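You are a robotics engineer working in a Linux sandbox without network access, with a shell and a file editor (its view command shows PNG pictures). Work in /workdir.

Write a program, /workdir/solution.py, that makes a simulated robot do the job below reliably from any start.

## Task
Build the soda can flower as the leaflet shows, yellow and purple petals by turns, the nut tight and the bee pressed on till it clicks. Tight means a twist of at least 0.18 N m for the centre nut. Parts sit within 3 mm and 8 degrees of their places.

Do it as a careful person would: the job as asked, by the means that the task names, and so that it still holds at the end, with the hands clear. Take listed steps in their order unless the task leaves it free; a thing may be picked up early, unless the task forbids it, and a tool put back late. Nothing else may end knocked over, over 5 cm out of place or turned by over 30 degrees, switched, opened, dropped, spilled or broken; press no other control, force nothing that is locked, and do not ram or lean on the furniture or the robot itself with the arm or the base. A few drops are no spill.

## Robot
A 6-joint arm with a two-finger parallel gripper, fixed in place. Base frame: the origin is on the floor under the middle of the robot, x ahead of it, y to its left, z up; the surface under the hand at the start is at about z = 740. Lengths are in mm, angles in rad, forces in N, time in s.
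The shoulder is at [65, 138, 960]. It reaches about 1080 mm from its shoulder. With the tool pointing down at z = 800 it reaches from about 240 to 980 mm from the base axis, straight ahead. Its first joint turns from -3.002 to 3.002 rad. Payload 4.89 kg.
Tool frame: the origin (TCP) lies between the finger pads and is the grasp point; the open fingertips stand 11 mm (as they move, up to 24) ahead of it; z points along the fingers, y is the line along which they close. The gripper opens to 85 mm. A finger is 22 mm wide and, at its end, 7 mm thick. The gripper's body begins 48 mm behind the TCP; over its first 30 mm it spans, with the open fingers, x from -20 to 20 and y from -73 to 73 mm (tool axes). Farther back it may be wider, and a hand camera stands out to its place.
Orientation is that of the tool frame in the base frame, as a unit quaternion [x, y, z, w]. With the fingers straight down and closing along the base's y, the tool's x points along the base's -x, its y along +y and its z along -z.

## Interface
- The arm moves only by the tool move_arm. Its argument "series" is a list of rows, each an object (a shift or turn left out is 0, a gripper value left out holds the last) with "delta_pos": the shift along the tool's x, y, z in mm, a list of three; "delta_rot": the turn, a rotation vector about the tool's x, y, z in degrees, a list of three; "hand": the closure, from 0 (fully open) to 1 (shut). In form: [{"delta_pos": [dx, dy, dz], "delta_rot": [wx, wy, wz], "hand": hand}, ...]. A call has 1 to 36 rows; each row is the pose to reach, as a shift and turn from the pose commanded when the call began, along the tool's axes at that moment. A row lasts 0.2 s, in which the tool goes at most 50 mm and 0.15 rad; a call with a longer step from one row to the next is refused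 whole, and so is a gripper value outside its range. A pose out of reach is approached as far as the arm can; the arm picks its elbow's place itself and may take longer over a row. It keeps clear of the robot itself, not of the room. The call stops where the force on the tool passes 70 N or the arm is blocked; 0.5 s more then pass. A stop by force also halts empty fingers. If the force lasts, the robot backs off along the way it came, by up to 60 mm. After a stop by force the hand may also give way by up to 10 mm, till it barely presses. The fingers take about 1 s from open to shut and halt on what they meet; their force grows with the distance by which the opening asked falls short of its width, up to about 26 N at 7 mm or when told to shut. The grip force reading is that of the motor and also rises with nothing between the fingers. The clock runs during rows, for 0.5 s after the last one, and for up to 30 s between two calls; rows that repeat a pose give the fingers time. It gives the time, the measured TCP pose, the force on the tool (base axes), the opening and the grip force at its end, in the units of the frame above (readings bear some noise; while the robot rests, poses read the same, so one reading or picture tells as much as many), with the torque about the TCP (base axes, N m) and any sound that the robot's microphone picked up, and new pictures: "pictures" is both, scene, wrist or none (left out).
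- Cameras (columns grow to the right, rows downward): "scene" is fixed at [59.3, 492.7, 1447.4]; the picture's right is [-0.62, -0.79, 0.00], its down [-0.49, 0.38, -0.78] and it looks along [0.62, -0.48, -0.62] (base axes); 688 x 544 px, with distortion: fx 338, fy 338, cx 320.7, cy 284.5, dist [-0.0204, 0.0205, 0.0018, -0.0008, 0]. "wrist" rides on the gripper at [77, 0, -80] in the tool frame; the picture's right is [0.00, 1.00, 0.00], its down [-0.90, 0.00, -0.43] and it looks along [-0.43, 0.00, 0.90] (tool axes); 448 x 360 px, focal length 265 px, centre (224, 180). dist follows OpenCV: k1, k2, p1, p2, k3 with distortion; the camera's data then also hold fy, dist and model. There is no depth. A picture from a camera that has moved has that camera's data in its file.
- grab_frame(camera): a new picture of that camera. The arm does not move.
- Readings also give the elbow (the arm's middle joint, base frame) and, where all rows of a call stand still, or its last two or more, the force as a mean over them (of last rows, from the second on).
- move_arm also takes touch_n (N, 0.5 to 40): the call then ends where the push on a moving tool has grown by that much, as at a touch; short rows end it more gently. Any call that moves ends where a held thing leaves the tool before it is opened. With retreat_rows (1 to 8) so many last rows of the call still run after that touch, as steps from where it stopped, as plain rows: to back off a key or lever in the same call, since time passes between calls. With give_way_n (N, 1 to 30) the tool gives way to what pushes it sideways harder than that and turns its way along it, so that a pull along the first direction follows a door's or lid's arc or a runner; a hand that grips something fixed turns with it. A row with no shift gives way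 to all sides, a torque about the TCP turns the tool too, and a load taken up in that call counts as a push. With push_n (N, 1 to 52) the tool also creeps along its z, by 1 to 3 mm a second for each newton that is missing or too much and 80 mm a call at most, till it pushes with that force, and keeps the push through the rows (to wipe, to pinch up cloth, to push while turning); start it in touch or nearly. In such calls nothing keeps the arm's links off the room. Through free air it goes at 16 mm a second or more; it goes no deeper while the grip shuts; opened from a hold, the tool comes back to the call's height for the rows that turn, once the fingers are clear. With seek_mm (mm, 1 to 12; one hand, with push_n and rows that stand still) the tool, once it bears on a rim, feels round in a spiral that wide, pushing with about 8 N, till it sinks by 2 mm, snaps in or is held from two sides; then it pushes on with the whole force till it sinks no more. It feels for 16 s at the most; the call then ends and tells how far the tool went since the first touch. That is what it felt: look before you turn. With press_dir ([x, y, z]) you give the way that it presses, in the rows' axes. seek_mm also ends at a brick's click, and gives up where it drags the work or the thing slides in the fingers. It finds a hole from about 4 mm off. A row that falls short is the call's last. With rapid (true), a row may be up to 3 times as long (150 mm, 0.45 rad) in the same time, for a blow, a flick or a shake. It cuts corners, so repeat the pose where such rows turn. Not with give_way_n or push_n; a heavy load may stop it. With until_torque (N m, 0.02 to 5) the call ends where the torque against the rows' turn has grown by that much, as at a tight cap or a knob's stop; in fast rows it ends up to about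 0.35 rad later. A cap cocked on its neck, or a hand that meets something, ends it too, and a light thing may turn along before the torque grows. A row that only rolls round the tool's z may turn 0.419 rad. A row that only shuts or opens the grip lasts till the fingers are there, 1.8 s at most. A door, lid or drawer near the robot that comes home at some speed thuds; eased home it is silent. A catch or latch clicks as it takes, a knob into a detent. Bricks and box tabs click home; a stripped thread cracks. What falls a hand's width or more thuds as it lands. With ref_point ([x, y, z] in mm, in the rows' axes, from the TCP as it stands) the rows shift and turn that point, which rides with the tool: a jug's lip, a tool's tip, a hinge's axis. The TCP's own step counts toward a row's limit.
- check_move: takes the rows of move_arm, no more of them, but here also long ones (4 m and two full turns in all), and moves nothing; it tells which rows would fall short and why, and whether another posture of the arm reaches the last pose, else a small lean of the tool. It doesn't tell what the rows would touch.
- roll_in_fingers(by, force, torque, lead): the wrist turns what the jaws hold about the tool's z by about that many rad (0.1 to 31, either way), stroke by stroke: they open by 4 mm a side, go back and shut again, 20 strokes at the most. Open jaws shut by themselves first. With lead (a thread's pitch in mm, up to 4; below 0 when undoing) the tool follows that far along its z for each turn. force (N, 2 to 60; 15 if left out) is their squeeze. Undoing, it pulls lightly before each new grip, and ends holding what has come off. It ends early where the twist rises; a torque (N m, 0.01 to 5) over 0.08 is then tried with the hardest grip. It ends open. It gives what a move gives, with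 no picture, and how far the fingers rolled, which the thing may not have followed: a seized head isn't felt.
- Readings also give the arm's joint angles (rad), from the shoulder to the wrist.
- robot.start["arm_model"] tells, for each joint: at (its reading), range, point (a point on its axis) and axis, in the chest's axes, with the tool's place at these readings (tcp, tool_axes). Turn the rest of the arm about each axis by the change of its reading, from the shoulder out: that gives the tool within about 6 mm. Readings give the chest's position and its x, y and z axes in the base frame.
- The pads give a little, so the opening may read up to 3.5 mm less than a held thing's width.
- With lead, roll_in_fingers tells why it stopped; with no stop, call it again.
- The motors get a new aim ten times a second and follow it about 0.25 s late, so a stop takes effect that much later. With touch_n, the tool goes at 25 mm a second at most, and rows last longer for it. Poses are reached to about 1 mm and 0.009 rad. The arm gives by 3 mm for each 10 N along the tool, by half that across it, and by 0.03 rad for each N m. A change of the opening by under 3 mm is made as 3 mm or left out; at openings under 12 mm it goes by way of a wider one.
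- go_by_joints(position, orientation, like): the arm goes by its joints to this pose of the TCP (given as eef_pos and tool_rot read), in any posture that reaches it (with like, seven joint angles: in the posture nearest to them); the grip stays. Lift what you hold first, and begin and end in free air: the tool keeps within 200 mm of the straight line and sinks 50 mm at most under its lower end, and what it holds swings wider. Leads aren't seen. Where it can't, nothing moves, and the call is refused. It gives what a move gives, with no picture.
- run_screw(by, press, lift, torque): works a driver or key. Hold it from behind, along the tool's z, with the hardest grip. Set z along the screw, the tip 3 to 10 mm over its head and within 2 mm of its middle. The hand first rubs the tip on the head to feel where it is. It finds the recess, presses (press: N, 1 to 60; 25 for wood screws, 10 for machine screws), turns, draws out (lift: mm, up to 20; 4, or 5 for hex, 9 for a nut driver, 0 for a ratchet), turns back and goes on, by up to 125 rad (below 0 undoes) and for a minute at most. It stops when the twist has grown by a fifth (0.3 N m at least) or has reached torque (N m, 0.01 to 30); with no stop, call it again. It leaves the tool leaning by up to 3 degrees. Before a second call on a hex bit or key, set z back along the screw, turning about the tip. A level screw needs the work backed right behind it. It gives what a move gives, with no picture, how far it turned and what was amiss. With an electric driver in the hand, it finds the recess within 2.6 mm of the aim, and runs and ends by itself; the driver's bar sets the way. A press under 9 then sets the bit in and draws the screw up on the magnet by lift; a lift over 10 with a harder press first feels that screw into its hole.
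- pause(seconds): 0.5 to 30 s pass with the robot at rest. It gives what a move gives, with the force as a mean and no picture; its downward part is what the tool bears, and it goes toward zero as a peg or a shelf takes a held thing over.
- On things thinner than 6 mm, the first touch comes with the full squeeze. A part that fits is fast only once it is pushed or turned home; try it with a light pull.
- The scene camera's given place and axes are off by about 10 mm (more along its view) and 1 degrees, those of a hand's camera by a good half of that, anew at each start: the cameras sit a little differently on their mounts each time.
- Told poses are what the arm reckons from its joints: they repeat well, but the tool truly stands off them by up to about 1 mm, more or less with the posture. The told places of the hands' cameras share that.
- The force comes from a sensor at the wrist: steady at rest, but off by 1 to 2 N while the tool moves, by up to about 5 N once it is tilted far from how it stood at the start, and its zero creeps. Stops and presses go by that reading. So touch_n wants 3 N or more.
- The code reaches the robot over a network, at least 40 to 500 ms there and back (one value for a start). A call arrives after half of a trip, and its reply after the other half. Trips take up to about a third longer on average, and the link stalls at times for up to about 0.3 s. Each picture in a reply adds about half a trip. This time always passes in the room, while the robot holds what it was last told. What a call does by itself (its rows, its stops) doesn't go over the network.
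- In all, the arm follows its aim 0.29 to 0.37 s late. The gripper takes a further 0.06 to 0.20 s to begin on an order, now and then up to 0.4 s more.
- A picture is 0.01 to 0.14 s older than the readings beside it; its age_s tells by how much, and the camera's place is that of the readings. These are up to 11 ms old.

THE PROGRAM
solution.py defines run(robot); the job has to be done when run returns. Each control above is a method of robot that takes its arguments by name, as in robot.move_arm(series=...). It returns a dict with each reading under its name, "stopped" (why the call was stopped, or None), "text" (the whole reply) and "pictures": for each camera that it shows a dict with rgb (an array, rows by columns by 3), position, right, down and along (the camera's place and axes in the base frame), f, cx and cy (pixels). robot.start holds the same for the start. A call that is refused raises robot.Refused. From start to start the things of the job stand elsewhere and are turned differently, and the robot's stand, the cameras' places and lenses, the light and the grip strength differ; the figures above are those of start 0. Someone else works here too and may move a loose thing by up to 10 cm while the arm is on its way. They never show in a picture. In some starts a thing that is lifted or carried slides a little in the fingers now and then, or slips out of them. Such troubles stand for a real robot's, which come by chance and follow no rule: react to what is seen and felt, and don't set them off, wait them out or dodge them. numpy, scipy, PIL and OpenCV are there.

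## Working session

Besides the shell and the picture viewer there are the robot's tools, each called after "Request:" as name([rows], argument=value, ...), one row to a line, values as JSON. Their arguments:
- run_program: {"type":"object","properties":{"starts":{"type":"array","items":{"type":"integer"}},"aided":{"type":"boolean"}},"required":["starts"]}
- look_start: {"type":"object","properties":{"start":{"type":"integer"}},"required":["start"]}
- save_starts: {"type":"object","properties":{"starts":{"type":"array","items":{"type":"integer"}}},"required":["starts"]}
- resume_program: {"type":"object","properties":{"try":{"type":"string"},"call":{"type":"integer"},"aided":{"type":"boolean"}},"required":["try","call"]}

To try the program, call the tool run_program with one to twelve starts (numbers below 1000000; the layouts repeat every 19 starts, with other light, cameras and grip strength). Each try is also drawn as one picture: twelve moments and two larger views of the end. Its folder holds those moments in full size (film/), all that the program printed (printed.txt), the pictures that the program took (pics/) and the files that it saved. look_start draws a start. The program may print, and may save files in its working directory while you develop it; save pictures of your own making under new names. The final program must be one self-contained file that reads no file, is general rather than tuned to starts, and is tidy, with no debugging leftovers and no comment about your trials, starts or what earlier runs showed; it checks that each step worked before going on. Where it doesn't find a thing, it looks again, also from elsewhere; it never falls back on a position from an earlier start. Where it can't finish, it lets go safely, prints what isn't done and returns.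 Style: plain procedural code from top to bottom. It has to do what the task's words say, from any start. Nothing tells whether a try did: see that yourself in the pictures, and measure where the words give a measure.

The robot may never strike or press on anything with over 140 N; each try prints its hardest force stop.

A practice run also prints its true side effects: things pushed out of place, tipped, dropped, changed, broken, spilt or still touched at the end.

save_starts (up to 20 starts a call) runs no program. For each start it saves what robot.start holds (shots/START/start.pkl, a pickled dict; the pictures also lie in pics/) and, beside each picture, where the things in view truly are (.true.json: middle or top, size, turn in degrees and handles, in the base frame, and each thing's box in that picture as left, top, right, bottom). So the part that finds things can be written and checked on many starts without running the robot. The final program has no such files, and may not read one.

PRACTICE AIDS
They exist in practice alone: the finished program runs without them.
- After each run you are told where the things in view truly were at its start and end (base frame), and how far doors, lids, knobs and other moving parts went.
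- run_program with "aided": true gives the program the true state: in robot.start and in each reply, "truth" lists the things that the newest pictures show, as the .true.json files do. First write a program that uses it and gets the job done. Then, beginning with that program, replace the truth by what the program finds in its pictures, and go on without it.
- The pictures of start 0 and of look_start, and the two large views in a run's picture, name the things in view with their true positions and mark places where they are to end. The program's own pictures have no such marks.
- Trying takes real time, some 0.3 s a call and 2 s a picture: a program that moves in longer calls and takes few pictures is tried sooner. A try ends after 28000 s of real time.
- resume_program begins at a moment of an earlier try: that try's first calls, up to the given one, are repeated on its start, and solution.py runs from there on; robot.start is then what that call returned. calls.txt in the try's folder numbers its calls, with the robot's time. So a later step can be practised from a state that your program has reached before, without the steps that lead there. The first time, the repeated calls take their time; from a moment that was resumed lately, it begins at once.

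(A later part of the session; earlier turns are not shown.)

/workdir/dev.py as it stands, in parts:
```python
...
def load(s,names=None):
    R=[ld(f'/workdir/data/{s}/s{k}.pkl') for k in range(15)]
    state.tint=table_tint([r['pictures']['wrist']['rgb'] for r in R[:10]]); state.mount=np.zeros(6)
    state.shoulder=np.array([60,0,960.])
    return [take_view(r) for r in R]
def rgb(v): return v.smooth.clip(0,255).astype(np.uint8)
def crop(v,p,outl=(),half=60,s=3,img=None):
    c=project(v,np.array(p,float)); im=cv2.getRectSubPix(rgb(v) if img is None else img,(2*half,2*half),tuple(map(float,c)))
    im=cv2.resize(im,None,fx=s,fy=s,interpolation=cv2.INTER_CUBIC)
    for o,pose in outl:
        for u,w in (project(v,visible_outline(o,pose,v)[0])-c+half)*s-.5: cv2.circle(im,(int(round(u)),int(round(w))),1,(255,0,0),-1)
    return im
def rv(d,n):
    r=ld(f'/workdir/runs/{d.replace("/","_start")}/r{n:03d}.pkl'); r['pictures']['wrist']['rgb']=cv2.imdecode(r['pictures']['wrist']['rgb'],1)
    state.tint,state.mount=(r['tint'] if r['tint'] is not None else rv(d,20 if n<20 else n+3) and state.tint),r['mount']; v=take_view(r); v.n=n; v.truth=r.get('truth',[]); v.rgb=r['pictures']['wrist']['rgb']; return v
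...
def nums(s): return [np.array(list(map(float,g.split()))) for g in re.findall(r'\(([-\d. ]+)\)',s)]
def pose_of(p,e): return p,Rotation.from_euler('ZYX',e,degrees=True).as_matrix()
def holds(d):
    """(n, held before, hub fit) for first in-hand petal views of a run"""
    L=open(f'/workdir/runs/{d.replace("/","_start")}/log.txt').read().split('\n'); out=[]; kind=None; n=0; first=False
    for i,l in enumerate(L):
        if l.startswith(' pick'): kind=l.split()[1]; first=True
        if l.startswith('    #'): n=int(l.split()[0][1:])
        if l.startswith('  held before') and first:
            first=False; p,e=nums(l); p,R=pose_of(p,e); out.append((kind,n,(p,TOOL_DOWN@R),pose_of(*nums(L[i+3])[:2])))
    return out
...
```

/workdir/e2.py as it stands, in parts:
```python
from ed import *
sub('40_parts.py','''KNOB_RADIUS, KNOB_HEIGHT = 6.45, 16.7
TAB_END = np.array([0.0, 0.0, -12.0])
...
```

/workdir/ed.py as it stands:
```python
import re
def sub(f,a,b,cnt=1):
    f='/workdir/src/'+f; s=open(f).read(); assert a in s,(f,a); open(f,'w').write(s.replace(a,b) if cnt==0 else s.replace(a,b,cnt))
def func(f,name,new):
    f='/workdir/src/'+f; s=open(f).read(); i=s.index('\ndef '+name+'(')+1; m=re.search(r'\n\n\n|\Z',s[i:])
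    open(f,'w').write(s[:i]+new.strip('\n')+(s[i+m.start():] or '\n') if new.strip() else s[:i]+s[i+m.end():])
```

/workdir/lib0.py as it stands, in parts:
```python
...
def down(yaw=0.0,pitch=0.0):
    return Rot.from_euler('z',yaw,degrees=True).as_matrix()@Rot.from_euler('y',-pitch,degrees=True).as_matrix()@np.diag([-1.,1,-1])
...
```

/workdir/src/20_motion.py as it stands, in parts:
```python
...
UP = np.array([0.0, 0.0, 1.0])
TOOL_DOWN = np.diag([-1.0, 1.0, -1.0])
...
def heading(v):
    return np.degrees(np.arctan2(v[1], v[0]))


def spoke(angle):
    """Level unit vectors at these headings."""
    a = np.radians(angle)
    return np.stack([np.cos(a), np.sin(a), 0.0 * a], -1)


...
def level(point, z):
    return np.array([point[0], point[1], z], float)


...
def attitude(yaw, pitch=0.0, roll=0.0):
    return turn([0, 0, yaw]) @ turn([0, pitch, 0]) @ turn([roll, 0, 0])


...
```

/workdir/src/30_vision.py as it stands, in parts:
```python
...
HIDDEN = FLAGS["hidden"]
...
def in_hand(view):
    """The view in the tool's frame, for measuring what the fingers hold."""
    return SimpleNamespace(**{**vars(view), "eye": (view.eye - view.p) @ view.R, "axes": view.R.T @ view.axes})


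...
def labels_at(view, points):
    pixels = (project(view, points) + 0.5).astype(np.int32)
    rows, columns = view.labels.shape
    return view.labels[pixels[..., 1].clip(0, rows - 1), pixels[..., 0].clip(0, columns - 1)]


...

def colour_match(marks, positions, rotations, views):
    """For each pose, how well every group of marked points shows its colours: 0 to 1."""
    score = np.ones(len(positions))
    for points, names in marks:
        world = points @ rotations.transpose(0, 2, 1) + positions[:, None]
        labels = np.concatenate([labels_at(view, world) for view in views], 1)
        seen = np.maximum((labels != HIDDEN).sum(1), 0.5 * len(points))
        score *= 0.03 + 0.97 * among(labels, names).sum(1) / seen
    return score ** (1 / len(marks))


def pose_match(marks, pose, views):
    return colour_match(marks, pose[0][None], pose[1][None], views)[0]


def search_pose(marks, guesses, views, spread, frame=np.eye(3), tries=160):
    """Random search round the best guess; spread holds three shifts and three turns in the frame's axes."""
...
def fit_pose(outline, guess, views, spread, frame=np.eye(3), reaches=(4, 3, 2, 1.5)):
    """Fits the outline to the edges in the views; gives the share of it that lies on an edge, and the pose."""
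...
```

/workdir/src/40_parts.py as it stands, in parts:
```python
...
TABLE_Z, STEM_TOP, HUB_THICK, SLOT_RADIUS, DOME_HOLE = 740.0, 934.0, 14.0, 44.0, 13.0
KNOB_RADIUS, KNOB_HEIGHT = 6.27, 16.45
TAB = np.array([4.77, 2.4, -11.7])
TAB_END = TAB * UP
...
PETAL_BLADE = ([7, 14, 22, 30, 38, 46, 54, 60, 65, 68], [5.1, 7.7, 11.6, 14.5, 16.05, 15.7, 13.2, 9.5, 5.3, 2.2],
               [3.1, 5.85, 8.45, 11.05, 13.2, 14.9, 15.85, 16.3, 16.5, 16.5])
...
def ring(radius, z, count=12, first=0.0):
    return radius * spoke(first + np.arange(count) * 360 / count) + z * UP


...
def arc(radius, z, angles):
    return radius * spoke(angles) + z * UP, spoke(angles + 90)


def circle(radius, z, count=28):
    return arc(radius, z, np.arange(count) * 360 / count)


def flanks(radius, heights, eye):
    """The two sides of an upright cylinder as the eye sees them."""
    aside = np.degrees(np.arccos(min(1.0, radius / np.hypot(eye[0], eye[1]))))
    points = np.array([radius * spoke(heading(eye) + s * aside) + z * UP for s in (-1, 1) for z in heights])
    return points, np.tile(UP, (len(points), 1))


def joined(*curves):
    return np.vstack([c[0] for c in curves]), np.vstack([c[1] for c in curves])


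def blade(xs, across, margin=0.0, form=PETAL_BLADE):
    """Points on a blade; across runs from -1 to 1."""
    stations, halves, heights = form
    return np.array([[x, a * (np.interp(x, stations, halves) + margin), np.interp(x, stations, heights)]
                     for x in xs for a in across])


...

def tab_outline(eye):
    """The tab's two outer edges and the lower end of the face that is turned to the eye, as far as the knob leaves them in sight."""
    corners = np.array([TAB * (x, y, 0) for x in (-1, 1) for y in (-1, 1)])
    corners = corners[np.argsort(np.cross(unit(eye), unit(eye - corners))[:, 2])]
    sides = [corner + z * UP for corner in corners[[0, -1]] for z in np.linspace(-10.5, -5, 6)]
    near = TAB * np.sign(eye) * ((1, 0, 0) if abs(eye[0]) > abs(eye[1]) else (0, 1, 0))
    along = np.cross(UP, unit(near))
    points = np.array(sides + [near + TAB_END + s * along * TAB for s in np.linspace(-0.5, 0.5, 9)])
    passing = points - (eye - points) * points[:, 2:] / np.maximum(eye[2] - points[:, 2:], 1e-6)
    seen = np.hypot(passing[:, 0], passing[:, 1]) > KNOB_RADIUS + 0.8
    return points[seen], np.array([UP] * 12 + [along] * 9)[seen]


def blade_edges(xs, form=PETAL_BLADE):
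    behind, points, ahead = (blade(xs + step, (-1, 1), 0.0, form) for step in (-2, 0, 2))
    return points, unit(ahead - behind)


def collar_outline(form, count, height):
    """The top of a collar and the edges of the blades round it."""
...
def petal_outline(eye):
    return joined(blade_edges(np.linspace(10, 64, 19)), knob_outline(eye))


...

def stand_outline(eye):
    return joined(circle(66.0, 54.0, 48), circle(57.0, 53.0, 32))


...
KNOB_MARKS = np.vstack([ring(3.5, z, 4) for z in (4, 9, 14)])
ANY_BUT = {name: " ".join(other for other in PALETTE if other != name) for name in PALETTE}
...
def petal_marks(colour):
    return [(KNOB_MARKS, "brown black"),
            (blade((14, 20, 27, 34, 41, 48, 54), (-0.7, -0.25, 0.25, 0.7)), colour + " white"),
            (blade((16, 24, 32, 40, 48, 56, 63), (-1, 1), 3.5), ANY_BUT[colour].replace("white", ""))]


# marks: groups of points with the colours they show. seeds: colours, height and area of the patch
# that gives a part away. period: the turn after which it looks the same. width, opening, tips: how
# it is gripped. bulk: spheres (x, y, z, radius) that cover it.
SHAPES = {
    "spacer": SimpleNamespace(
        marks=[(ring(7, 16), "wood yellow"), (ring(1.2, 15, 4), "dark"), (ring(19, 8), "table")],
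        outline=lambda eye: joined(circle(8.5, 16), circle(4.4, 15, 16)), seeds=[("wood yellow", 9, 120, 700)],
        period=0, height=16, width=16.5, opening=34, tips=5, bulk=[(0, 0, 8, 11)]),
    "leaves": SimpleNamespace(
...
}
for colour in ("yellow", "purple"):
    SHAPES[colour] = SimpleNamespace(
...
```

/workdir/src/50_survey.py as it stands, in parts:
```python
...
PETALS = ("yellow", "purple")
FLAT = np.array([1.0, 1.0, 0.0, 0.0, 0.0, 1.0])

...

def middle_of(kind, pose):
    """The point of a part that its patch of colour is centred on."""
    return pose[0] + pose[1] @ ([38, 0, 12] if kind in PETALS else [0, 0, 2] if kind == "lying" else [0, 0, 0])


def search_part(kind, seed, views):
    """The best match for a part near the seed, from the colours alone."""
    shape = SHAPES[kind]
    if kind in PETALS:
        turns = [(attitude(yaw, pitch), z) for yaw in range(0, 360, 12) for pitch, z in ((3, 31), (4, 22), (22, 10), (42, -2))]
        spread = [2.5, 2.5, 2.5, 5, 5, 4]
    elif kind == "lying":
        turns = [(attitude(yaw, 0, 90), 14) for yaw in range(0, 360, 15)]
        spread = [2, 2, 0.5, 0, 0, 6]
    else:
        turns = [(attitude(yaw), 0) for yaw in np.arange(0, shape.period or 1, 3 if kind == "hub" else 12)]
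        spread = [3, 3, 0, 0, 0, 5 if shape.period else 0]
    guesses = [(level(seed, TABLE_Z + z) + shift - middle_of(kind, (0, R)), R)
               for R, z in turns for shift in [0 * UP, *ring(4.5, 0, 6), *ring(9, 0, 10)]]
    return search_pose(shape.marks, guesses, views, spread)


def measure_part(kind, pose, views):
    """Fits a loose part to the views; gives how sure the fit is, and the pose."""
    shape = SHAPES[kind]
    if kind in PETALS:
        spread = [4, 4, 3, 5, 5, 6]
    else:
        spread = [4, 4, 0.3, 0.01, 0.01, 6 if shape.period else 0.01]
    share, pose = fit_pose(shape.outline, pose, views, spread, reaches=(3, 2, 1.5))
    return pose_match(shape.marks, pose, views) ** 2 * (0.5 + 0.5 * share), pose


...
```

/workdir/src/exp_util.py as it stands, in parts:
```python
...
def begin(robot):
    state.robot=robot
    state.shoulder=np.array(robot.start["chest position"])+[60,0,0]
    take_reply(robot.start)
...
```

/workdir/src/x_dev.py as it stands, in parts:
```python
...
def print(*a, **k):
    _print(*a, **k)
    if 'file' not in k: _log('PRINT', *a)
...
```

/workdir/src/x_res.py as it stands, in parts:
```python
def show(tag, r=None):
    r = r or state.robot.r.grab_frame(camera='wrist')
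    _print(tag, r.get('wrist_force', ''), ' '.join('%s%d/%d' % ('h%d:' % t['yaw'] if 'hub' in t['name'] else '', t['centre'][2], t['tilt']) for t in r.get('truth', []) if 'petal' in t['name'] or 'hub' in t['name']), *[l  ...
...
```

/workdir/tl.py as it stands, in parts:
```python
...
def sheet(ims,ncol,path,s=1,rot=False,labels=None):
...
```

```bash
cd /workdir && grep -n -B14 "has slid" runs/025_start46/log.txt | cut -c1-170 | head -60; grep -B9 "hub has slid" runs/023_start34/log.txt runs/023_start36/log.txt | cut -c13-190 | head -50
```

```text
559-  recheck 0.97 
560-    #294 578s move T (632.4 62.1 790.6) (-0 4 -0) F (0.6 -0.1 1.0) g 21.1  
561-    #295 579s move  (632.4 62.0 790.6) (-0 4 -0) F (0.8 0.2 1.0) g 12.7  
562-    #296 581s move  (633.5 62.8 806.7) (-0 4 -0) F (0.4 0.2 0.2) g 12.7  
563-    #297 582s move  (633.1 62.6 836.7) (-0 4 -0) F (0.4 0.1 0.2) g 12.7  
564- set_petal
565-    #298 585s move  (700.2 -157.1 969.4) (-8 0 0) F (0.1 0.2 0.4) g 12.7  
566-    #299 586s move  (700.2 -157.0 969.4) (-8 0 0) F (0.2 0.2 0.6) g 12.7 PIC 
567-  held before (0.1 0.0 30.5)(0.2 -0.0 -0.0)
568-  held after  (-0.1 -0.2 30.4)(0.9 -0.7 -0.0) True 0.42 heel (4.51 -0.25 42.20)
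569-  track True (656.3 -150.7 879.0)(27.9 0.0 0.0) truth slotted  (656.0 -150.0 892.0) yaw -80.0 tilt 0
570-    #300 587s move  (700.3 -156.7 965.2) (-9 1 -0) F (0.4 0.3 1.2) g 12.7  
571-    #301 588s move  (700.3 -156.7 965.3) (-9 0 -0) F (0.6 0.3 1.2) g 12.7 PIC 
572-  held after  (-0.1 -0.2 30.4)(0.9 -0.7 -0.0) False 0.35 heel (4.51 -0.25 42.20)
573:PRINT Setback: the purple has slid in the fingers
--
602-  recheck 0.96 
603-    #315 620s move T (632.4 103.9 790.5) (0 4 0) F (0.6 0.1 1.2) g 20.8  
604-    #316 621s move  (632.5 103.9 790.6) (0 4 0) F (0.7 0.2 1.3) g 12.7  
605-    #317 623s move  (633.5 103.6 806.5) (0 4 0) F (0.5 0.1 0.1) g 12.7  
606-    #318 624s move  (633.3 103.7 836.6) (0 4 0) F (0.6 0.1 0.2) g 12.7  
607- set_petal
608-    #319 627s move  (700.5 -156.8 969.7) (-8 0 -0) F (0.5 0.1 0.9) g 12.7  
609-    #320 628s move  (700.5 -156.4 969.8) (-8 0 -0) F (0.5 0.0 0.9) g 12.7 PIC 
610-  held before (0.1 0.0 30.6)(0.0 -0.1 -0.1)
611-  held after  (-0.2 -0.2 30.5)(0.7 -0.6 -0.1) True 0.38 heel (4.47 -0.29 42.29)
612-  track True (656.4 -150.8 878.8)(28.0 0.0 0.0) truth slotted  (656.0 -150.0 892.0) yaw -80.0 tilt 0
613-    #321 630s move  (700.5 -156.2 965.7) (-8 0 -0) F (0.5 -0.1 1.1) g 12.7  
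614-    #322 630s move  (700.5 -156.2 965.7) (-8 0 -0) F (0.6 0.1 1.3) g 12.7 PIC 
615-  held after  (-0.2 -0.2 30.5)(0.7 -0.6 -0.1) False 0.33 heel (4.47 -0.29 42.29)
616:PRINT Setback: the purple has slid in the fingers
rt34/log.txt- thread
rt34/log.txt-    #151 296s move  (829.7 -105.2 994.9) (-12 -0 0) F (-0.7 -0.2 -1.1) g 24.0 PIC 
rt34/log.txt-  held before (-0.4 0.0 38.9)(47.9 -0.0 -0.0)
rt34/log.txt-   fit67 share 0.27 (829.4 -104.8 956.3)(34.1 0.8 1.2) moved (-0.9 0.3 0.3) (0.4 1.5 -1.5)
rt34/log.txt-   fit68 share 0.37 (829.0 -105.0 956.0)(30.3 0.4 0.6) moved (-1.3 0.2 0.0) (0.2 0.8 -0.4)
rt34/log.txt-   fit69 share 0.13 (829.2 -104.8 955.9)(39.9 -0.0 0.4) moved (-1.1 0.3 -0.1) (0.1 0.5 -0.7)
rt34/log.txt-   fit70 share 0.34 (829.1 -104.9 956.1)(26.4 -0.5 -0.0) moved (-1.1 0.2 0.1) (0.0 -0.3 0.8)
rt34/log.txt-   fit71 share 0.09 (829.8 -105.0 956.3)(41.0 -0.6 -0.5) moved (-0.4 0.2 0.3) (-0.1 -0.6 -4.6)
rt34/log.txt-  held after  (-0.4 0.0 38.9)(47.9 -0.0 -0.0)
rt34/log.txt:PRINT Setback: the hub has slid in the fingers

rt36/log.txt- thread
rt36/log.txt-    #149 310s move  (821.7 -120.2 995.3) (-2 0 0) F (-0.1 -0.9 -1.2) g 24.0 PIC 
rt36/log.txt-  held before (0.1 0.0 39.6)(36.0 0.1 -0.1)
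rt36/log.txt-   fit67 share 0.40 (820.9 -119.9 955.6)(34.7 -0.3 0.0) moved (-0.7 0.1 -0.1) (0.0 -0.4 1.1)
rt36/log.txt-   fit68 share 0.18 (821.3 -120.0 955.4)(28.3 -1.0 -0.4) moved (-0.3 -0.1 -0.3) (0.0 -1.2 -0.3)
rt36/log.txt-   fit69 share 0.39 (821.3 -119.7 955.2)(38.4 -1.5 -1.3) moved (-0.2 0.3 -0.5) (-0.2 -2.1 -0.2)
rt36/log.txt-   fit70 share 0.16 (821.3 -120.0 955.7)(27.0 -0.6 -0.2) moved (-0.3 0.0 0.1) (-0.0 -0.7 3.4)
rt36/log.txt-   fit71 share 0.34 (820.9 -120.1 955.7)(42.2 -0.3 -0.0) moved (-0.6 -0.1 -0.0) (0.1 -0.4 -1.4)
rt36/log.txt-  held after  (0.1 0.0 39.6)(36.0 0.1 -0.1)
rt36/log.txt:PRINT Setback: the hub has slid in the fingers
```

```bash
cd /workdir && grep -B7 "yellow has slid" runs/023_start22/log.txt | cut -c1-160; grep -h "held after" runs/025_start*/log.txt | awk '{print $(NF-4)}' | sort -n | uniq -c | awk '{printf "%s:%s ",$2,$1}'; cat > t30.py <<'E'
from dev import *
ims=[]
for d,n in [('025/46',299),('025/46',301),('025/8',272),('025/4',None),('025/44',None)]:
    L=open(f'runs/{d.replace("/","_start")}/log.txt').read().split('\n')
    if n is None:
        i=[i for i,l in enumerate(L) if l.startswith(' set_petal')][6]; n=int(L[i+2].split()[0][1:])
    v=in_hand(rv(d,n)); pose=(np.array([0,-0.1,30.5]),TOOL_DOWN)
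    ims.append(crop(v,[0,0,32],[(held_petal_outline,pose)],half=55,s=3))
sheet(ims,5,'v/a.png',1,False)
E
python3 t30.py
```

```text
  held before (0.4 0.0 30.3)(-12.1 0.3 -0.1)
   fit207 share 0.33 (649.7 -50.9 916.9)(-178.0 2.0 -0.6) moved (-0.0 0.1 0.0) (0.4 -1.9 0.6)
   fit208 share 0.23 (649.4 -51.0 917.1)(177.7 -0.2 -0.1) moved (-0.3 -0.0 0.2) (-0.1 0.3 1.2)
   fit209 share 0.17 (649.5 -51.0 917.0)(-173.5 0.6 -0.3) moved (-0.3 -0.0 0.2) (0.1 -0.5 0.0)
   fit210 share 0.16 (650.4 -50.8 916.7)(171.5 0.4 -0.3) moved (0.7 0.1 -0.1) (0.1 -0.3 0.0)
   fit211 share 0.25 (649.4 -51.0 917.1)(-167.9 0.0 -0.2) moved (-0.4 -0.0 0.3) (-0.0 0.1 0.6)
  held after  (0.4 0.0 30.3)(-12.1 0.3 -0.1)
PRINT Setback: the yellow has slid in the fingers
0.15:1 0.16:1 0.19:1 0.21:3 0.22:1 0.28:1 0.30:1 0.33:1 0.35:1 0.38:1 0.41:1 0.42:1 0.48:1 0.52:2 0.55:2 0.57:1 0.61:5 0.62:1 0.67:1 0.68:2 0.69:1 0.70:5 0.71:3 0.72:3 0.73:6 0.74:3 0.75:2 0.76:1 0.77:2 0.78:4 0.79:1 0.80:5 0.81:3 0.82:4 0.83:3 0.84:3 0.85:6 0.86:1 0.87:1 0.88:4 0.89:4 0.90:3 0.91:7 0.92:3 0.93:3 0.94:2 0.95:4 0.96:1 0.97:22 0.98:1 0.99:1 1.00:5 
```

View /workdir/v/a.png

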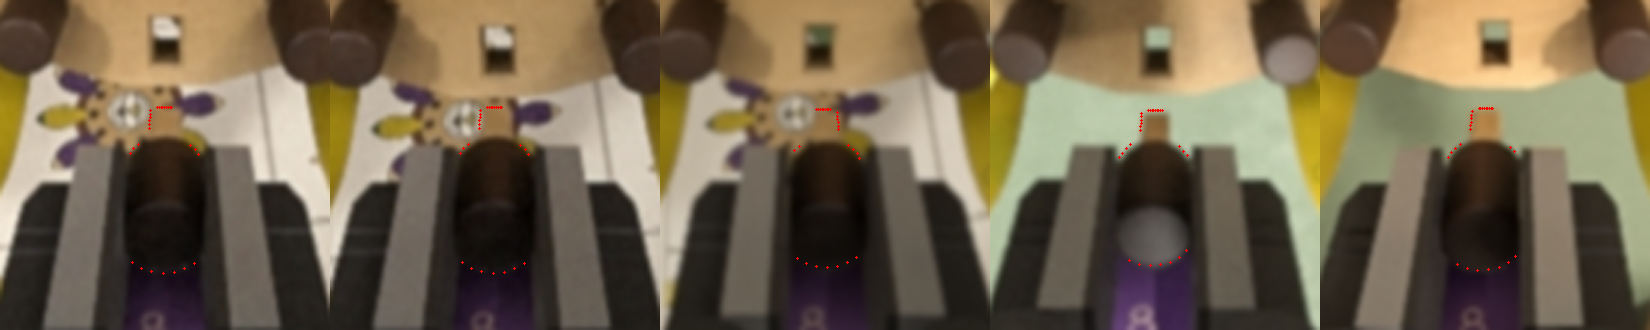

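```bash
cd /workdir && cat > t31.py <<'E'
import glob,re,numpy as np
from dev import nums
for d in sorted(glob.glob('runs/01[89]_*')+glob.glob('runs/02[0235]_*')):
    try: L=open(d+'/log.txt').read().split('\n')
    except: continue
    n=0;kind=None;b=None
    for l in L:
        if l.startswith(' pick'): kind=l.split()[1]
        if l.startswith('    #'): n=int(l.split()[0][1:])
        if l.startswith('  held before'): b=nums(l)
        if l.startswith('  held after') and b is not None:
            a=nums(l); dp=a[0]-b[0]; de=(a[1]-b[1]+180)%360-180
            if np.linalg.norm(dp)>1.6 or abs(de[1:]).max()>3.5: print(d[5:],n,kind,dp.round(1),de.round(1))
            b=None
        if 'has slid' in l and 'Setback' in l and kind!='hub' and not d.startswith('runs/025'): print(d[5:],n,kind,'SLID')
        if 'slipped' in l and 'PRINT' in l: print(d[5:],n,kind,'SLIP')
E
python3 t31.py; tail -30 runs/023_start25/calls.txt | cut -c1-150 | tail -3; ls runs/023_start25/ | grep -v pkl; ls runs/023_start25/pics | tail -3
```

```text
022_start1 92 leaves SLIP
022_start15 558 nut SLID
022_start16 398 dome SLIP
022_start3 173 hub [ 1.1 -0.1  2.2] [ 1.4 -0.2  0. ]
022_start6 75 spacer SLID
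022_start6 142 spacer SLIP
023_start20 224 yellow SLIP
023_start21 150 calyx SLIP
023_start22 346 yellow SLID
023_start22 482 nut SLIP
023_start24 330 purple [ 0.2 -0.1  0.3] [-2.1  4.  -0.1]
023_start26 28 dome SLIP
023_start26 399 dome SLIP
023_start32 334 purple SLIP
023_start36 253 yellow SLIP
023_start46 328 nut [-1.6  0.  -0.6] [ 0.  -0.6 -0.3]
025_start46 138 hub SLIP
025_start46 325 purple SLIP
025_start46 354 purple [ 1.7 -0.1  0.1] [0.5 0.4 0. ]tail: cannot open 'runs/023_start25/calls.txt' for reading: No such file or directory
ls: cannot access 'runs/023_start25/': No such file or directory
ls: cannot access 'runs/023_start25/pics': No such file or directory
```

```bash
cd /workdir && ls runs | tr '\n' ' ' | cut -c1-2000; echo; cat > t32.py <<'E'
import glob,re,numpy as np,pickle,os
# where do things that slipped end up?  (truth in the pictures after the slip)
for d in sorted(glob.glob('runs/02[235]_*')):
    L=open(d+'/log.txt').read().split('\n'); n=0
    for i,l in enumerate(L):
        if l.startswith(' pick'): kind=l.split()[1]; p0=l
        if l.startswith('    #'): n=int(l.split()[0][1:]); last=l
        if 'slipped' in l and 'PRINT' in l:
            seen={}
            for m in range(n,n+20):
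                f=f'{d}/r{m:03d}.pkl'
                if os.path.exists(f):
                    for t in pickle.load(open(f,'rb')).get('truth',[]):
                        if kind[:3] in t['name'] or kind=='leaves' and 'leaf' in t['name']: seen[t['name'],tuple(np.round(t['centre']).astype(int).tolist())]=t.get('tilt')
            print(d[5:],n,kind,p0.split('(')[1][:-1],'| at',last.split('(')[1][:-2],'|',[(k[1],v) for k,v in seen.items() if k[1][2]<800 and v not in((3,2,4,22,21,23) if kind in('yellow','purple') else ())][:4])
E
python3 t32.py
```

```text
002_start1 003_start0 004_start13 005_start13 006_start13 007_start13 008_start13 009_start13 010_start13 011_start13 012_start13 013_start13 014_start13 016_start0 016_start1 016_start2 016_start3 016_start4 016_start5 016_start6 016_start7 016_start8 016_start9 017_start10 017_start11 017_start12 017_start13 017_start14 017_start15 017_start16 017_start17 017_start18 018_start4 018_start6 018_start8 019_start15 019_start25 019_start27 019_start3 019_start6 019_start8 020_start8 021_start0 021_start1 021_start2 021_start3 021_start4 021_start5 022_start0 022_start1 022_start10 022_start12 022_start13 022_start15 022_start16 022_start2 022_start3 022_start4 022_start6 022_start8 023_start20 023_start21 023_start22 023_start24 023_start26 023_start29 023_start31 023_start32 023_start34 023_start36 023_start44 023_start46 024_start6 024_start8 025_start4 025_start44 025_start46 025_start8 026_start44 027_start44 028_start44 029_start44 030_start44 031_start44 031_start8 032_start44 032_start8 

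022_start1 92 leaves 843.6 -376.4 740.0 | at 828.6 -251.1 984.1 | [((831, -312, 747), 0)]
022_start16 398 dome 520.1 -510.1 740.0 | at 520.5 -510.3 823.2 | [((542, -511, 748), 0)]
022_start6 142 spacer 431.1 -452.5 740.0 | at 596.1 -284.5 926.7 | [((230, -305, 752), 86), ((243, -339, 748), 90)]
023_start20 224 yellow 540.5 339.2 752.7 | at 525.2 331.4 796.8 | [((640, 404, 754), 1), ((496, 307, 754), 90), ((707, 186, 754), 90), ((824, -203, 754), 90)]
023_start21 150 calyx 856.0 -572.9 740.0 | at 831.5 -400.3 900.7 | [((964, -523, 749), 167)]
023_start22 482 nut 431.9 -246.9 739.8 | at 432.2 -246.1 782.3 | []
023_start26 28 dome 592.5 -283.3 740.1 | at 594.0 -283.5 782.1 | [((585, -288, 748), 0)]
023_start26 399 dome 585.7 -291.6 740.1 | at 586.5 -292.3 779.3 | [((585, -292, 748), 0)]
023_start32 334 purple 799.5 296.4 752.8 | at 803.4 291.8 968.9 | [((671, 421, 207), 102), ((660, -25, 754), 90), ((948, 417, 14), 90)]
023_start36 253 yellow 580.4 152.1 752.8 | at 622.5 58.6 1010.2 | [((835, -128, 754), 90), ((715, 49, 754), 179), ((531, -90, 754), 90), ((587, 247, 754), 90)]
025_start46 138 hub 596.4 -332.3 740.2 | at 596.4 -332.2 796.0 | [((596, -332, 753), 0)]
025_start46 325 purple 630.7 104.3 760.1 | at 407.6 -500.5 829.2 | []
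```

```bash
cd /workdir && cat > t33.py <<'E'
import glob,re,numpy as np,pickle,os
from dev import nums
from collections import Counter
C=Counter(); R=[]
for d in sorted(glob.glob('runs/02[235]_*')):
    L=open(d+'/log.txt').read().split('\n')
    tr=[l for l in L if l.startswith('  track True')]
    if not tr: continue
    st=nums(tr[-1])[0]
    seen={}; first={}
    for f in sorted(glob.glob(d+'/r*.pkl')):
        for t in pickle.load(open(f,'rb')).get('truth',[]):
            if 'petal' in t['name']: seen[t['name']]=t; first.setdefault(t['name'],t)
    out=[]
    for k,t in seen.items():
        c=np.array(t['centre']); r=np.hypot(*(c-st)[:2])
        if np.linalg.norm(c-first[k]['centre'])>20 and not(c[2]>885 and t['tilt']<12): out.append('r%d z%d t%d'%(r,c[2],t['tilt']))
    print(d[5:],out)
E
python3 t33.py; python3 -c "
import pickle,glob
print(pickle.load(open(sorted(glob.glob('runs/023_start20/r*.pkl'))[30],'rb'))['truth'][:16])" | cut -c1-900
```

```text
022_start0 ['r113 z754 t90', 'r66 z754 t90']
022_start1 ['r144 z754 t90', 'r185 z754 t179']
022_start10 ['r288 z743 t22', 'r311 z761 t3']
022_start12 []
022_start13 ['r270 z754 t90']
022_start15 ['r187 z754 t179']
022_start16 ['r123 z754 t90']
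022_start2 ['r230 z743 t22', 'r358 z761 t3']
022_start3 ['r37 z907 t178']
022_start4 []
022_start6 ['r282 z761 t3', 'r378 z761 t3']
022_start8 []
023_start20 ['r77 z894 t17', 'r237 z761 t3']
023_start21 ['r230 z743 t22', 'r356 z761 t3']
023_start22 ['r88 z754 t90', 'r158 z754 t90']
023_start24 ['r91 z754 t90', 'r144 z754 t179']
023_start26 ['r99 z754 t90', 'r198 z754 t90']
023_start29 ['r176 z754 t90', 'r297 z754 t179']
023_start31 ['r119 z754 t90', 'r137 z754 t90']
023_start32 ['r83 z754 t90', 'r93 z754 t90']
023_start34 ['r207 z754 t90', 'r285 z754 t179']
023_start36 ['r404 z754 t90', 'r327 z761 t3']
023_start44 ['r152 z754 t179', 'r135 z754 t90']
023_start46 ['r197 z754 t90', 'r285 z754 t90']
025_start4 []
025_start44 ['r83 z754 t90', 'r163 z754 t90']
025_start46 []
025_start8 ['r338 z761 t3']
[{'name': 'stem stand', 'centre': [757.0, 24.0, 837.0], 'size': [132.0, 132.0, 194.0], 'yaw': -44.0, 'tilt': 0, 'foot_top_z': [740.0, 934.0]}, {'name': 'collar with leaves', 'centre': [818.0, 33.0, 962.0], 'size': [136.0, 28.0, 13.0], 'yaw': 9.0, 'tilt': 0, 'foot_top_z': [955.0, 969.0]}, {'name': 'bamboo spacer', 'centre': [757.0, 23.0, 800.0], 'size': [17.0, 17.0, 16.0], 'yaw': 20.0, 'tilt': 0, 'foot_top_z': [792.0, 808.0]}, {'name': 'collar with leaves', 'centre': [843.0, -377.0, 747.0], 'size': [136.0, 28.0, 13.0], 'yaw': 82.0, 'tilt': 0, 'foot_top_z': [740.0, 753.0]}, {'name': 'bamboo spacer', 'centre': [520.0, -80.0, 748.0], 'size': [17.0, 17.0, 16.0], 'yaw': 44.0, 'tilt': 0, 'foot_top_z': [740.0, 756.0]}, {'name': 'five-pointed calyx', 'centre': [992.0, -243.0, 748.0], 'size': [73.0, 76.0, 16.0], 'yaw': 144.0, 'tilt': 0, 'foot_top_z': [740.0, 756.0]}, {'name': 'slotted hub', 'centr
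```

```bash
cd /workdir && cat > t30.py <<'E'
from dev import *
ims=[]
for d,n in [('022/6',75),('023/22',346),('022/3',173),('023/24',330),('025/46',354),('023/34',151)]:
    v=rv(d,n); ims.append(cv2.resize(v.rgb[130:360,104:344],None,fx=1.15,fy=1.15))
    print(d,v.p,[ (t['name'],t['centre'],t['tilt']) for t in v.truth if np.linalg.norm(np.array(t['centre'])-v.p)<70])
sheet(ims,6,'v/a.png',1,False)
E
python3 t30.py
```

```text
022/6 [ 679.6 -203.3  984.8] [('bamboo spacer', [681.0, -204.0, 965.0], 1)]
023/22 [649.5 -51.1 947.1] [('yellow petal', [618.0, -53.0, 915.0], 1)]
022/3 [756.2 -60.8 995.6] [('slotted hub', [756.0, -61.0, 966.0], 1)]
023/24 [700.4 -56.4 940.2] [('slotted hub', [746.0, -55.0, 892.0], 0)]
025/46 [ 698.1 -156.4  969. ] []
023/34 [ 829.7 -105.2  994.9] [('slotted hub', [830.0, -106.0, 963.0], 0)]
```

View /workdir/v/a.png

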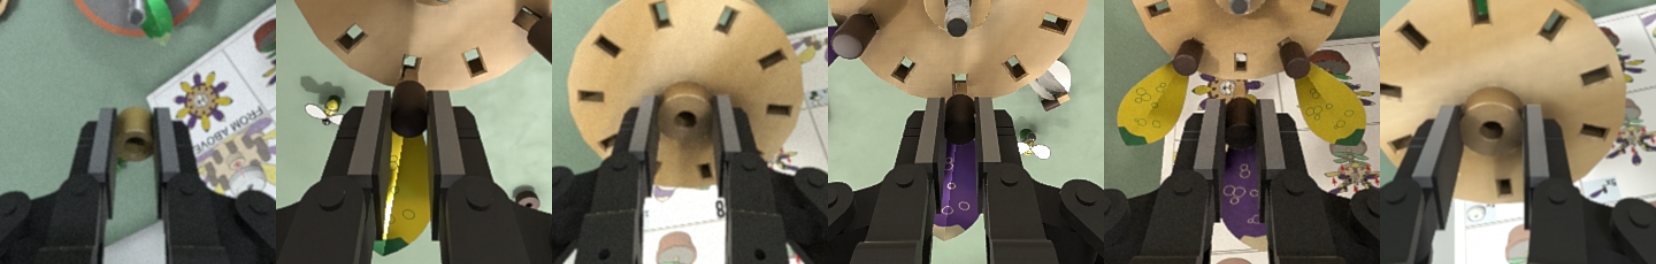

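```bash
cd /workdir && cat > t34.py <<'E'
from dev import *
import os
rows={}
for d in sorted(glob.glob('runs/02[0235]_*')):
    try: L=open(d+'/log.txt').read().split('\n')
    except: continue
    n=0;kind=None;first=False
    for l in L:
        if l.startswith(' pick'): kind=l.split()[1]; first=True
        if l.startswith('    #'): n=int(l.split()[0][1:])
        if l.startswith('  held before') and first:
            first=False; p,R=pose_of(*nums(l)); R=TOOL_DOWN@R
            f=f'{d}/r{n:03d}.pkl'
            if not os.path.exists(f): continue
            r=pickle.load(open(f,'rb')); tp=np.array(r['eef_pos']); tR=Rotation.from_quat(r['tool_rot']).as_matrix()
            T=[t for t in r['truth'] if np.linalg.norm(np.array(t['centre'])-tp)<55 and (kind[:3] in t['name'] or kind=='leaves' and 'leaves' in t['name'] or kind=='dome')]
            if not T: continue
            c=tR.T@(np.array(T[0]['centre'])-tp)
            rows.setdefault('petal' if kind in PETALS else kind,[]).append((d[5:],n,R.T@(c-p),R,T[0]['tilt']))
for k,v in rows.items():
    m=np.median([x[2] for x in v],0); res=np.array([x[3]@(x[2]-m) for x in v])
    print(k,len(v),m.round(1),'mad',(1.48*np.median(abs(res),0)).round(2))
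    for x,r in zip(v,res):
        if np.hypot(r[0],r[2])>1.7 and k!='calyx' or np.hypot(r[0],r[2])>3.5: print('   ',x[0],x[1],r.round(1),x[4])
E
python3 t34.py
```

```text
spacer 82 [0.1 0.1 8. ] mad [0.62 0.42 0.3 ]
    022_start10 104 [ 1.8 -0.2  0.5] 0
    022_start6 75 [-1.7  0.1 -1.6] 1
    023_start26 101 [ 1.8 -0.4  0.1] 0
    023_start29 106 [ 2.  -0.7 -0.2] 0
leaves 55 [ 0.1 -0.1  6.5] mad [0.62 0.53 0.44]
    023_start36 71 [-1.7  0.9 -0.4] 1
calyx 25 [-2.4 -2.5  8.3] mad [1.34 1.66 0.31]
    022_start12 116 [-3.6  0.9  0.4] 0
    022_start16 173 [5.9 3.6 0.1] 0
    023_start24 121 [4.3 1.7 0.1] 0
    023_start31 126 [-3.5  0.8  0.6] 0
    023_start36 135 [3.8 2.4 0.8] 0
hub 36 [-0.1  0.1 12.9] mad [0.29 0.34 0.29]
    022_start3 173 [ 0.2 -0.2  2.4] 1
    023_start34 151 [-0.1 -0.8  5.9] 0
    023_start36 149 [-1.5  1.   4.6] 0
petal 164 [31.5 -0.1  2.5] mad [0.51 0.54 0.46]
    022_start1 241 [-0.2  2.2  2.4] 0
    023_start22 346 [-0.6  1.2  4.3] 1
    023_start44 323 [ 0.6 -4.   2.3] 2
dome 18 [-0.4  0.4  7.9] mad [0.74 0.53 0.3 ]
```

```bash
cd /workdir; cat > t35.py <<'E'
from dev import *
import os
ims=[];lab=[]
def grab(d,cond,k):
    out=[]
    for f in sorted(glob.glob(f'runs/{d.replace("/","_start")}/r*.pkl')):
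        r=pickle.load(open(f,'rb'))
        for t in r.get('truth',[]):
            if cond(t):
                c=np.array(t['centre']); e=np.array(r['pictures']['wrist']['position'])
                out.append((np.linalg.norm(c-e),int(f[-7:-4]),t))
    out.sort(key=lambda o:o[0]); used=[]
    for dist,n,t in out:
        v=rv(d,n); c=np.array(t['centre'])
        if labels_at(v,c[None])[0]==HIDDEN or any(np.linalg.norm(v.eye-u)<120 for u in used): continue
        used.append(v.eye); ims.append(crop(v,c,half=40,s=2.5,img=v.rgb)); lab.append('%s %d %s'%(d[4:],n,t['name'][:3])); 
        if len(used)==1: print(d,n,t)
        if len(used)==k: break
for d in ('023/24','023/29','023/34','023/44'): grab(d,lambda t:'petal' in t['name'] and t['tilt']>170 and t['centre'][2]<760,2)
for d in ('023/20','023/31','023/36'): grab(d,lambda t:'petal' in t['name'] and 85<t['tilt']<95 and 750<t['centre'][2]<760,4)
grab('022/6',lambda t:'spacer' in t['name'] and t['tilt']>80,2)
grab('023/21',lambda t:'calyx' in t['name'] and t['tilt']>80,2)
sheet(ims,8,'v/a.png',1,False,lab)
E
python3 t35.py
```

```text
023/24 374 {'name': 'purple petal', 'centre': [644.0, -159.0, 754.0], 'size': [76.0, 32.0, 29.0], 'yaw': -120.0, 'tilt': 179, 'foot_top_z': [739.0, 769.0]}
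023/29 284 {'name': 'purple petal', 'centre': [921.0, 171.0, 754.0], 'size': [76.0, 32.0, 29.0], 'yaw': 120.0, 'tilt': 179, 'foot_top_z': [739.0, 769.0]}
023/34 314 {'name': 'purple petal', 'centre': [853.0, 181.0, 754.0], 'size': [76.0, 32.0, 29.0], 'yaw': 110.0, 'tilt': 179, 'foot_top_z': [739.0, 769.0]}
023/44 308 {'name': 'yellow petal', 'centre': [656.0, -332.0, 754.0], 'size': [76.0, 32.0, 29.0], 'yaw': -93.0, 'tilt': 179, 'foot_top_z': [739.0, 769.0]}
023/20 200 {'name': 'yellow petal', 'centre': [707.0, 186.0, 754.0], 'size': [76.0, 32.0, 29.0], 'yaw': 160.0, 'tilt': 90, 'foot_top_z': [730.0, 779.0]}
023/31 293 {'name': 'yellow petal', 'centre': [844.0, 24.0, 754.0], 'size': [76.0, 32.0, 29.0], 'yaw': -39.0, 'tilt': 90, 'foot_top_z': [730.0, 779.0]}
023/36 231 {'name': 'yellow petal', 'centre': [531.0, -90.0, 754.0], 'size': [76.0, 32.0, 29.0], 'yaw': 168.0, 'tilt': 90, 'foot_top_z': [730.0, 779.0]}
```

View /workdir/v/a.png

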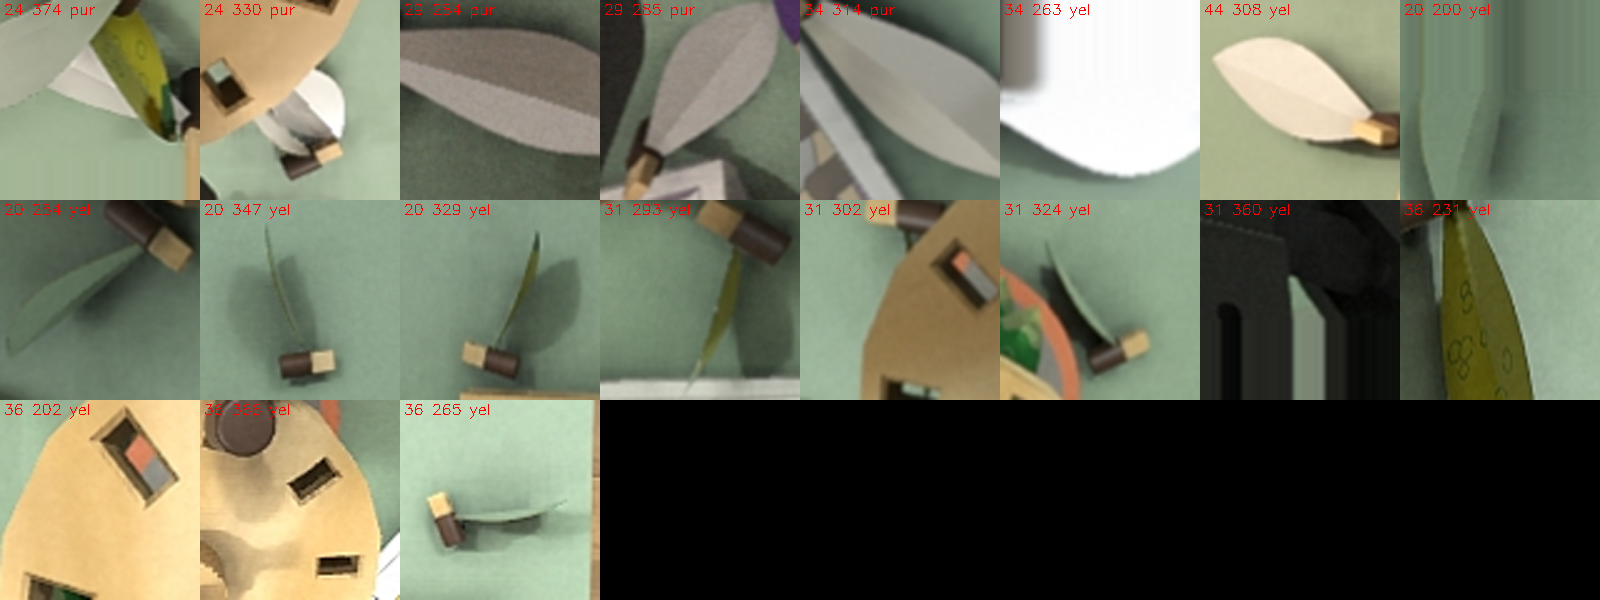

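```bash
cd /workdir; cp -r src src_bak_a && cat > e1.py <<'E'
from ed import *
func('40_parts.py','tab_outline','''
def tab_outline(eye):
    """The edges that bound the tab as the eye sees it, as far as the knob leaves them in sight."""
    points, tangents = [], []
    for axis, along in enumerate(np.eye(3)[[1, 0]]):
        for side in (-1, 1):
            face, facing = side * TAB * np.eye(3)[axis], side * eye[axis] > TAB[axis]
            if facing != (eye[2] < TAB[2]):
                points += [face + TAB_END + s * along * TAB for s in np.linspace(-0.55, 0.55, 7)]
                tangents += [along] * 7
            for end in (-1, 1):
                if facing and end * eye @ along < TAB @ along:
                    points += [face + end * along * TAB + z * UP for z in np.linspace(-10.5, -5, 6)]
                    tangents += [UP] * 6
    points, tangents = np.reshape(points, (-1, 3)), np.reshape(tangents, (-1, 3))
    passing = points - (eye - points) * points[:, 2:] / np.maximum(eye[2] - points[:, 2:], 1e-6)
    seen = np.hypot(passing[:, 0], passing[:, 1]) > KNOB_RADIUS + 0.8
    return points[seen], tangents[seen]
''')
s=open('src/40_parts.py').read()
i=s.index('# marks: groups of points')
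s=s[:i]+'''def shape(**facts):
    """What is known of a kind of part.

    marks: groups of points with the colours that they show. outline: its edges, for an eye.
    seeds: colours, height and area of the patch that gives it away; middle: that patch's middle.
    rests: pitch, roll and height of the middle as it may lie; play: how far it may be off that.
    period: the turn after which it looks the same. bulk: spheres (x, y, z, radius) that cover it.
    width, opening, tips: how it is gripped. downs: penalty, pitch and roll for setting it down.
    """
    usual = dict(middle=0 * UP, rests=[(0, 0, 0)], play=0.0, downs=[(0, 0, 0)], hull=np.zeros((1, 3)))
    return SimpleNamespace(**{**usual, **facts})


'''+s[s.index('SHAPES = {'):s.index('for colour in ("yellow", "purple"):')].replace('SimpleNamespace(','shape(')+'''PETAL = dict(period=360, width=12.7, bulk=[(0, 0, 9, 8), (0, 0, -6, 6)] + [(*point, 6) for point in blade(range(16, 68, 10), (-0.6, 0.6))],
             hull=np.vstack([blade(PETAL_BLADE[0], (-1, 1)), ring(KNOB_RADIUS, 0), ring(KNOB_RADIUS, KNOB_HEIGHT),
                             [TAB * (x, y, 1) for x in (-1, 1) for y in (-1, 1)]]))
for colour in ("yellow", "purple"):
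    SHAPES[colour] = shape(
        **PETAL, marks=petal_marks(colour), outline=petal_outline, seeds=[(colour, 22, 250, 2200)], middle=np.array([38, 0, 12]),
        rests=[(3, 0, 31), (4, 0, 22), (22, 0, 10), (42, 0, -2)], play=1.0, opening=21, tips=6.5, downs=[(0, 22, 0)])

# Tumbled parts are gripped from a side that is to come up. turns: that side, and how far along it
# the fingers begin. leans: how the tool may lean to it. tips: height of the fingers' lowest corner.
SHAPES["petal on its side"] = shape(
    **PETAL, outline=lambda eye: joined(petal_outline(eye), tab_outline(eye)),
    marks=[(KNOB_MARKS, "brown black"), (np.array([(x, 0, z) for x in (-2.5, 2.5) for z in (-9, -6, -3)]), "wood"),
           (np.array([(-13, 0, -10), (-13, 0, -4), (-13, 0, 13), (-13, 0, 19), (13, 0, 19), (0, 0, 26)]), "table"),
           (np.array([(x, 0, z) for x in (-9, 9) for z in (-10, -6)] + [(0, 0, -17)]), ANY_BUT["wood"]),
           (blade((22, 32, 42, 52), (-0.6, 0, 0.6)), "yellow purple white dark")],
    seeds=[("wood", 8, 40, 330), ("brown", 8, 80, 400)], middle=2 * UP, rests=[(-13.6, roll, 6.3) for roll in (-90, 90)], play=0.3,
    opening=19, turns=[(UP, 9.5)], leans=(5, 2, 8), tips=-4.5,
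    downs=[(8 * abs(roll), 20 - abs(roll) / 2, roll) for roll in (-13, -9, -5, 5, 9, 13)] + [(900, -13.6, roll) for roll in (-90, 90)])
SHAPES["overturned petal"] = shape(
    **{**PETAL, "width": 9.6}, outline=lambda eye: joined(blade_edges(np.linspace(14, 64, 18)), tab_outline(eye)),
    marks=[(blade((16, 24, 32, 40, 48, 56), (-0.6, 0, 0.6)), "white grey wood"), (ring(1.5, -9, 4), "wood white"),
           (ring(5.5, 9, 8), "brown black wood"), (blade((20, 30, 40, 50, 60, 72), (-1, 1), 4.5), "table")],
    seeds=[("white grey", 5, 700, 2200)], middle=np.array([38, 0, 12]), rests=[(0, 180, 4.5)], play=0.3,
    opening=17, turns=[(spoke(90), -5), (spoke(-90), -5)], leans=(20, 12, 28), tips=-2,
    downs=[(4 * (abs(roll) - 90), -13.6, roll) for roll in (-115, -105, -95, 95, 105, 115)])
SHAPES["spacer on its side"] = shape(
    marks=[(np.vstack([ring(5, z, 4, 45) for z in (2.5, 13.5)]), "wood yellow"), (ring(0.8, 0, 3), "dark wood"),
           (np.array([(x, 0, z) for x in (-15, 15) for z in (-5, 8, 21)] + [(0, 0, -9), (0, 0, 25)]), "table")],
    outline=tube_outline, seeds=[("wood yellow", 9, 120, 700)], middle=8 * UP, rests=[(0, 90, 8.5)], period=180,
    width=16.5, opening=30, turns=[(UP, 0.5), (-UP, -15.5)], leans=(30, 22, 38), tips=-6.7, bulk=[(0, 0, 8, 11)],
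    downs=[(0, 0, 0), (0, 0, 180), (900, 0, 90)], hull=np.vstack([ring(8.5, 0), ring(8.5, 16)]))


'''
s=s.replace('''def stand_outline(eye):''','''def tube_outline(eye):
    """A spacer seen from any side: its flanks, the end that faces the eye and the rim of the other end."""
    near, far = (16.0, 0.0) if eye[2] > 8 else (0.0, 16.0)
    return joined(flanks(8.5, np.linspace(2, 14, 6), eye), circle(4.4, near, 12), arc(8.5, near, heading(-eye) + np.linspace(-70, 70, 9)),
                  arc(8.5, far, heading(eye) + np.linspace(-70, 70, 9)))


def stand_outline(eye):''')
s=s.replace('        period=0, height=16, width=16.5','        period=0, width=16.5')
import re
s=re.sub(r' height=\d+,','',s)
open('src/40_parts.py','w').write(s)

sub('50_survey.py','FLAT = np.array([1.0, 1.0, 0.0, 0.0, 0.0, 1.0])','TUMBLED = {"petal on its side": PETALS, "overturned petal": PETALS, "spacer on its side": ("spacer",)}')
func('50_survey.py','middle_of','''
def middle_of(kind, pose):
    return pose[0] + pose[1] @ SHAPES[kind].middle


def spread_of(kind, shift, twist):
    """How far a loose part may be off a guess: three shifts and three turns."""
    shape = SHAPES[kind]
    return [shift, shift, 0.2 + 0.7 * shift * shape.play, twist * shape.play, twist * shape.play, twist if shape.period else 0]
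''')
func('50_survey.py','search_part','''
def search_part(kind, seed, views):
    """The best match for a part near the seed, from the colours alone."""
    shape = SHAPES[kind]
    turns = [(attitude(yaw, pitch, roll), z) for pitch, roll, z in shape.rests
             for yaw in np.arange(0, shape.period or 1, 3 if kind == "hub" else 12)]
    guesses = [(level(seed, TABLE_Z + z) + shift - R @ shape.middle, R)
               for R, z in turns for shift in [0 * UP, *ring(4.5, 0, 6), *ring(9, 0, 10)]]
    return search_pose(shape.marks, guesses, views, spread_of(kind, 2.8, 5))
''')
func('50_survey.py','measure_part','''
def measure_part(kind, pose, views):
    """Fits a loose part to the views; gives how sure the fit is, and the pose."""
    shape = SHAPES[kind]
    share, pose = fit_pose(shape.outline, pose, views, spread_of(kind, 4, 5.5), reaches=(3, 2, 1.5))
    return pose_match(shape.marks, pose, views) ** 2 * (0.5 + 0.5 * share), pose
''')
E
python3 e1.py && cat t1.py
```

```text
exec(open('/workdir/dev.py').read())
np.set_printoptions(precision=2,suppress=True,linewidth=200)
out={}
for s in map(int,sys.argv[1:]) if sys.argv[1:] else range(19):
    t=time.time(); V=load(s); map_table(V)
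    hub=find_parts("hub",V,0.3,1)[0]; print("%.2f %.2f"%(hub.score,find_parts("stand",V,0.1,1)[0].score),end=" ")
    H=[take_view(ld(f'data/{s}/h{j}.pkl')) for j in range(3)]
    r=calibrate(H+views_of(hub.pose[0],V,5),hub)
    for v in V: place_camera(v,state.mount)
    map_table(V)
    T=ld(f'data/{s}/T.pkl'); th=[t for t in T if 'hub' in t['name']][0]
    print(s,r[0],round(r[1],2),end=' ')
    F={}
    for k,n in {**NEEDED,'lying':1}.items():
        P=find_parts(k,V,0.2); F[k]=P
        sc=[p.score for p in P]+[0]*9
        print(k[:3],'%d/%d'%(100*sc[n-1],100*sc[n]),end=' ')
    print(round(time.time()-t,1))
    out[s]=(state.mount.copy(),F)
pickle.dump(out,open('found.pkl','wb'))
```

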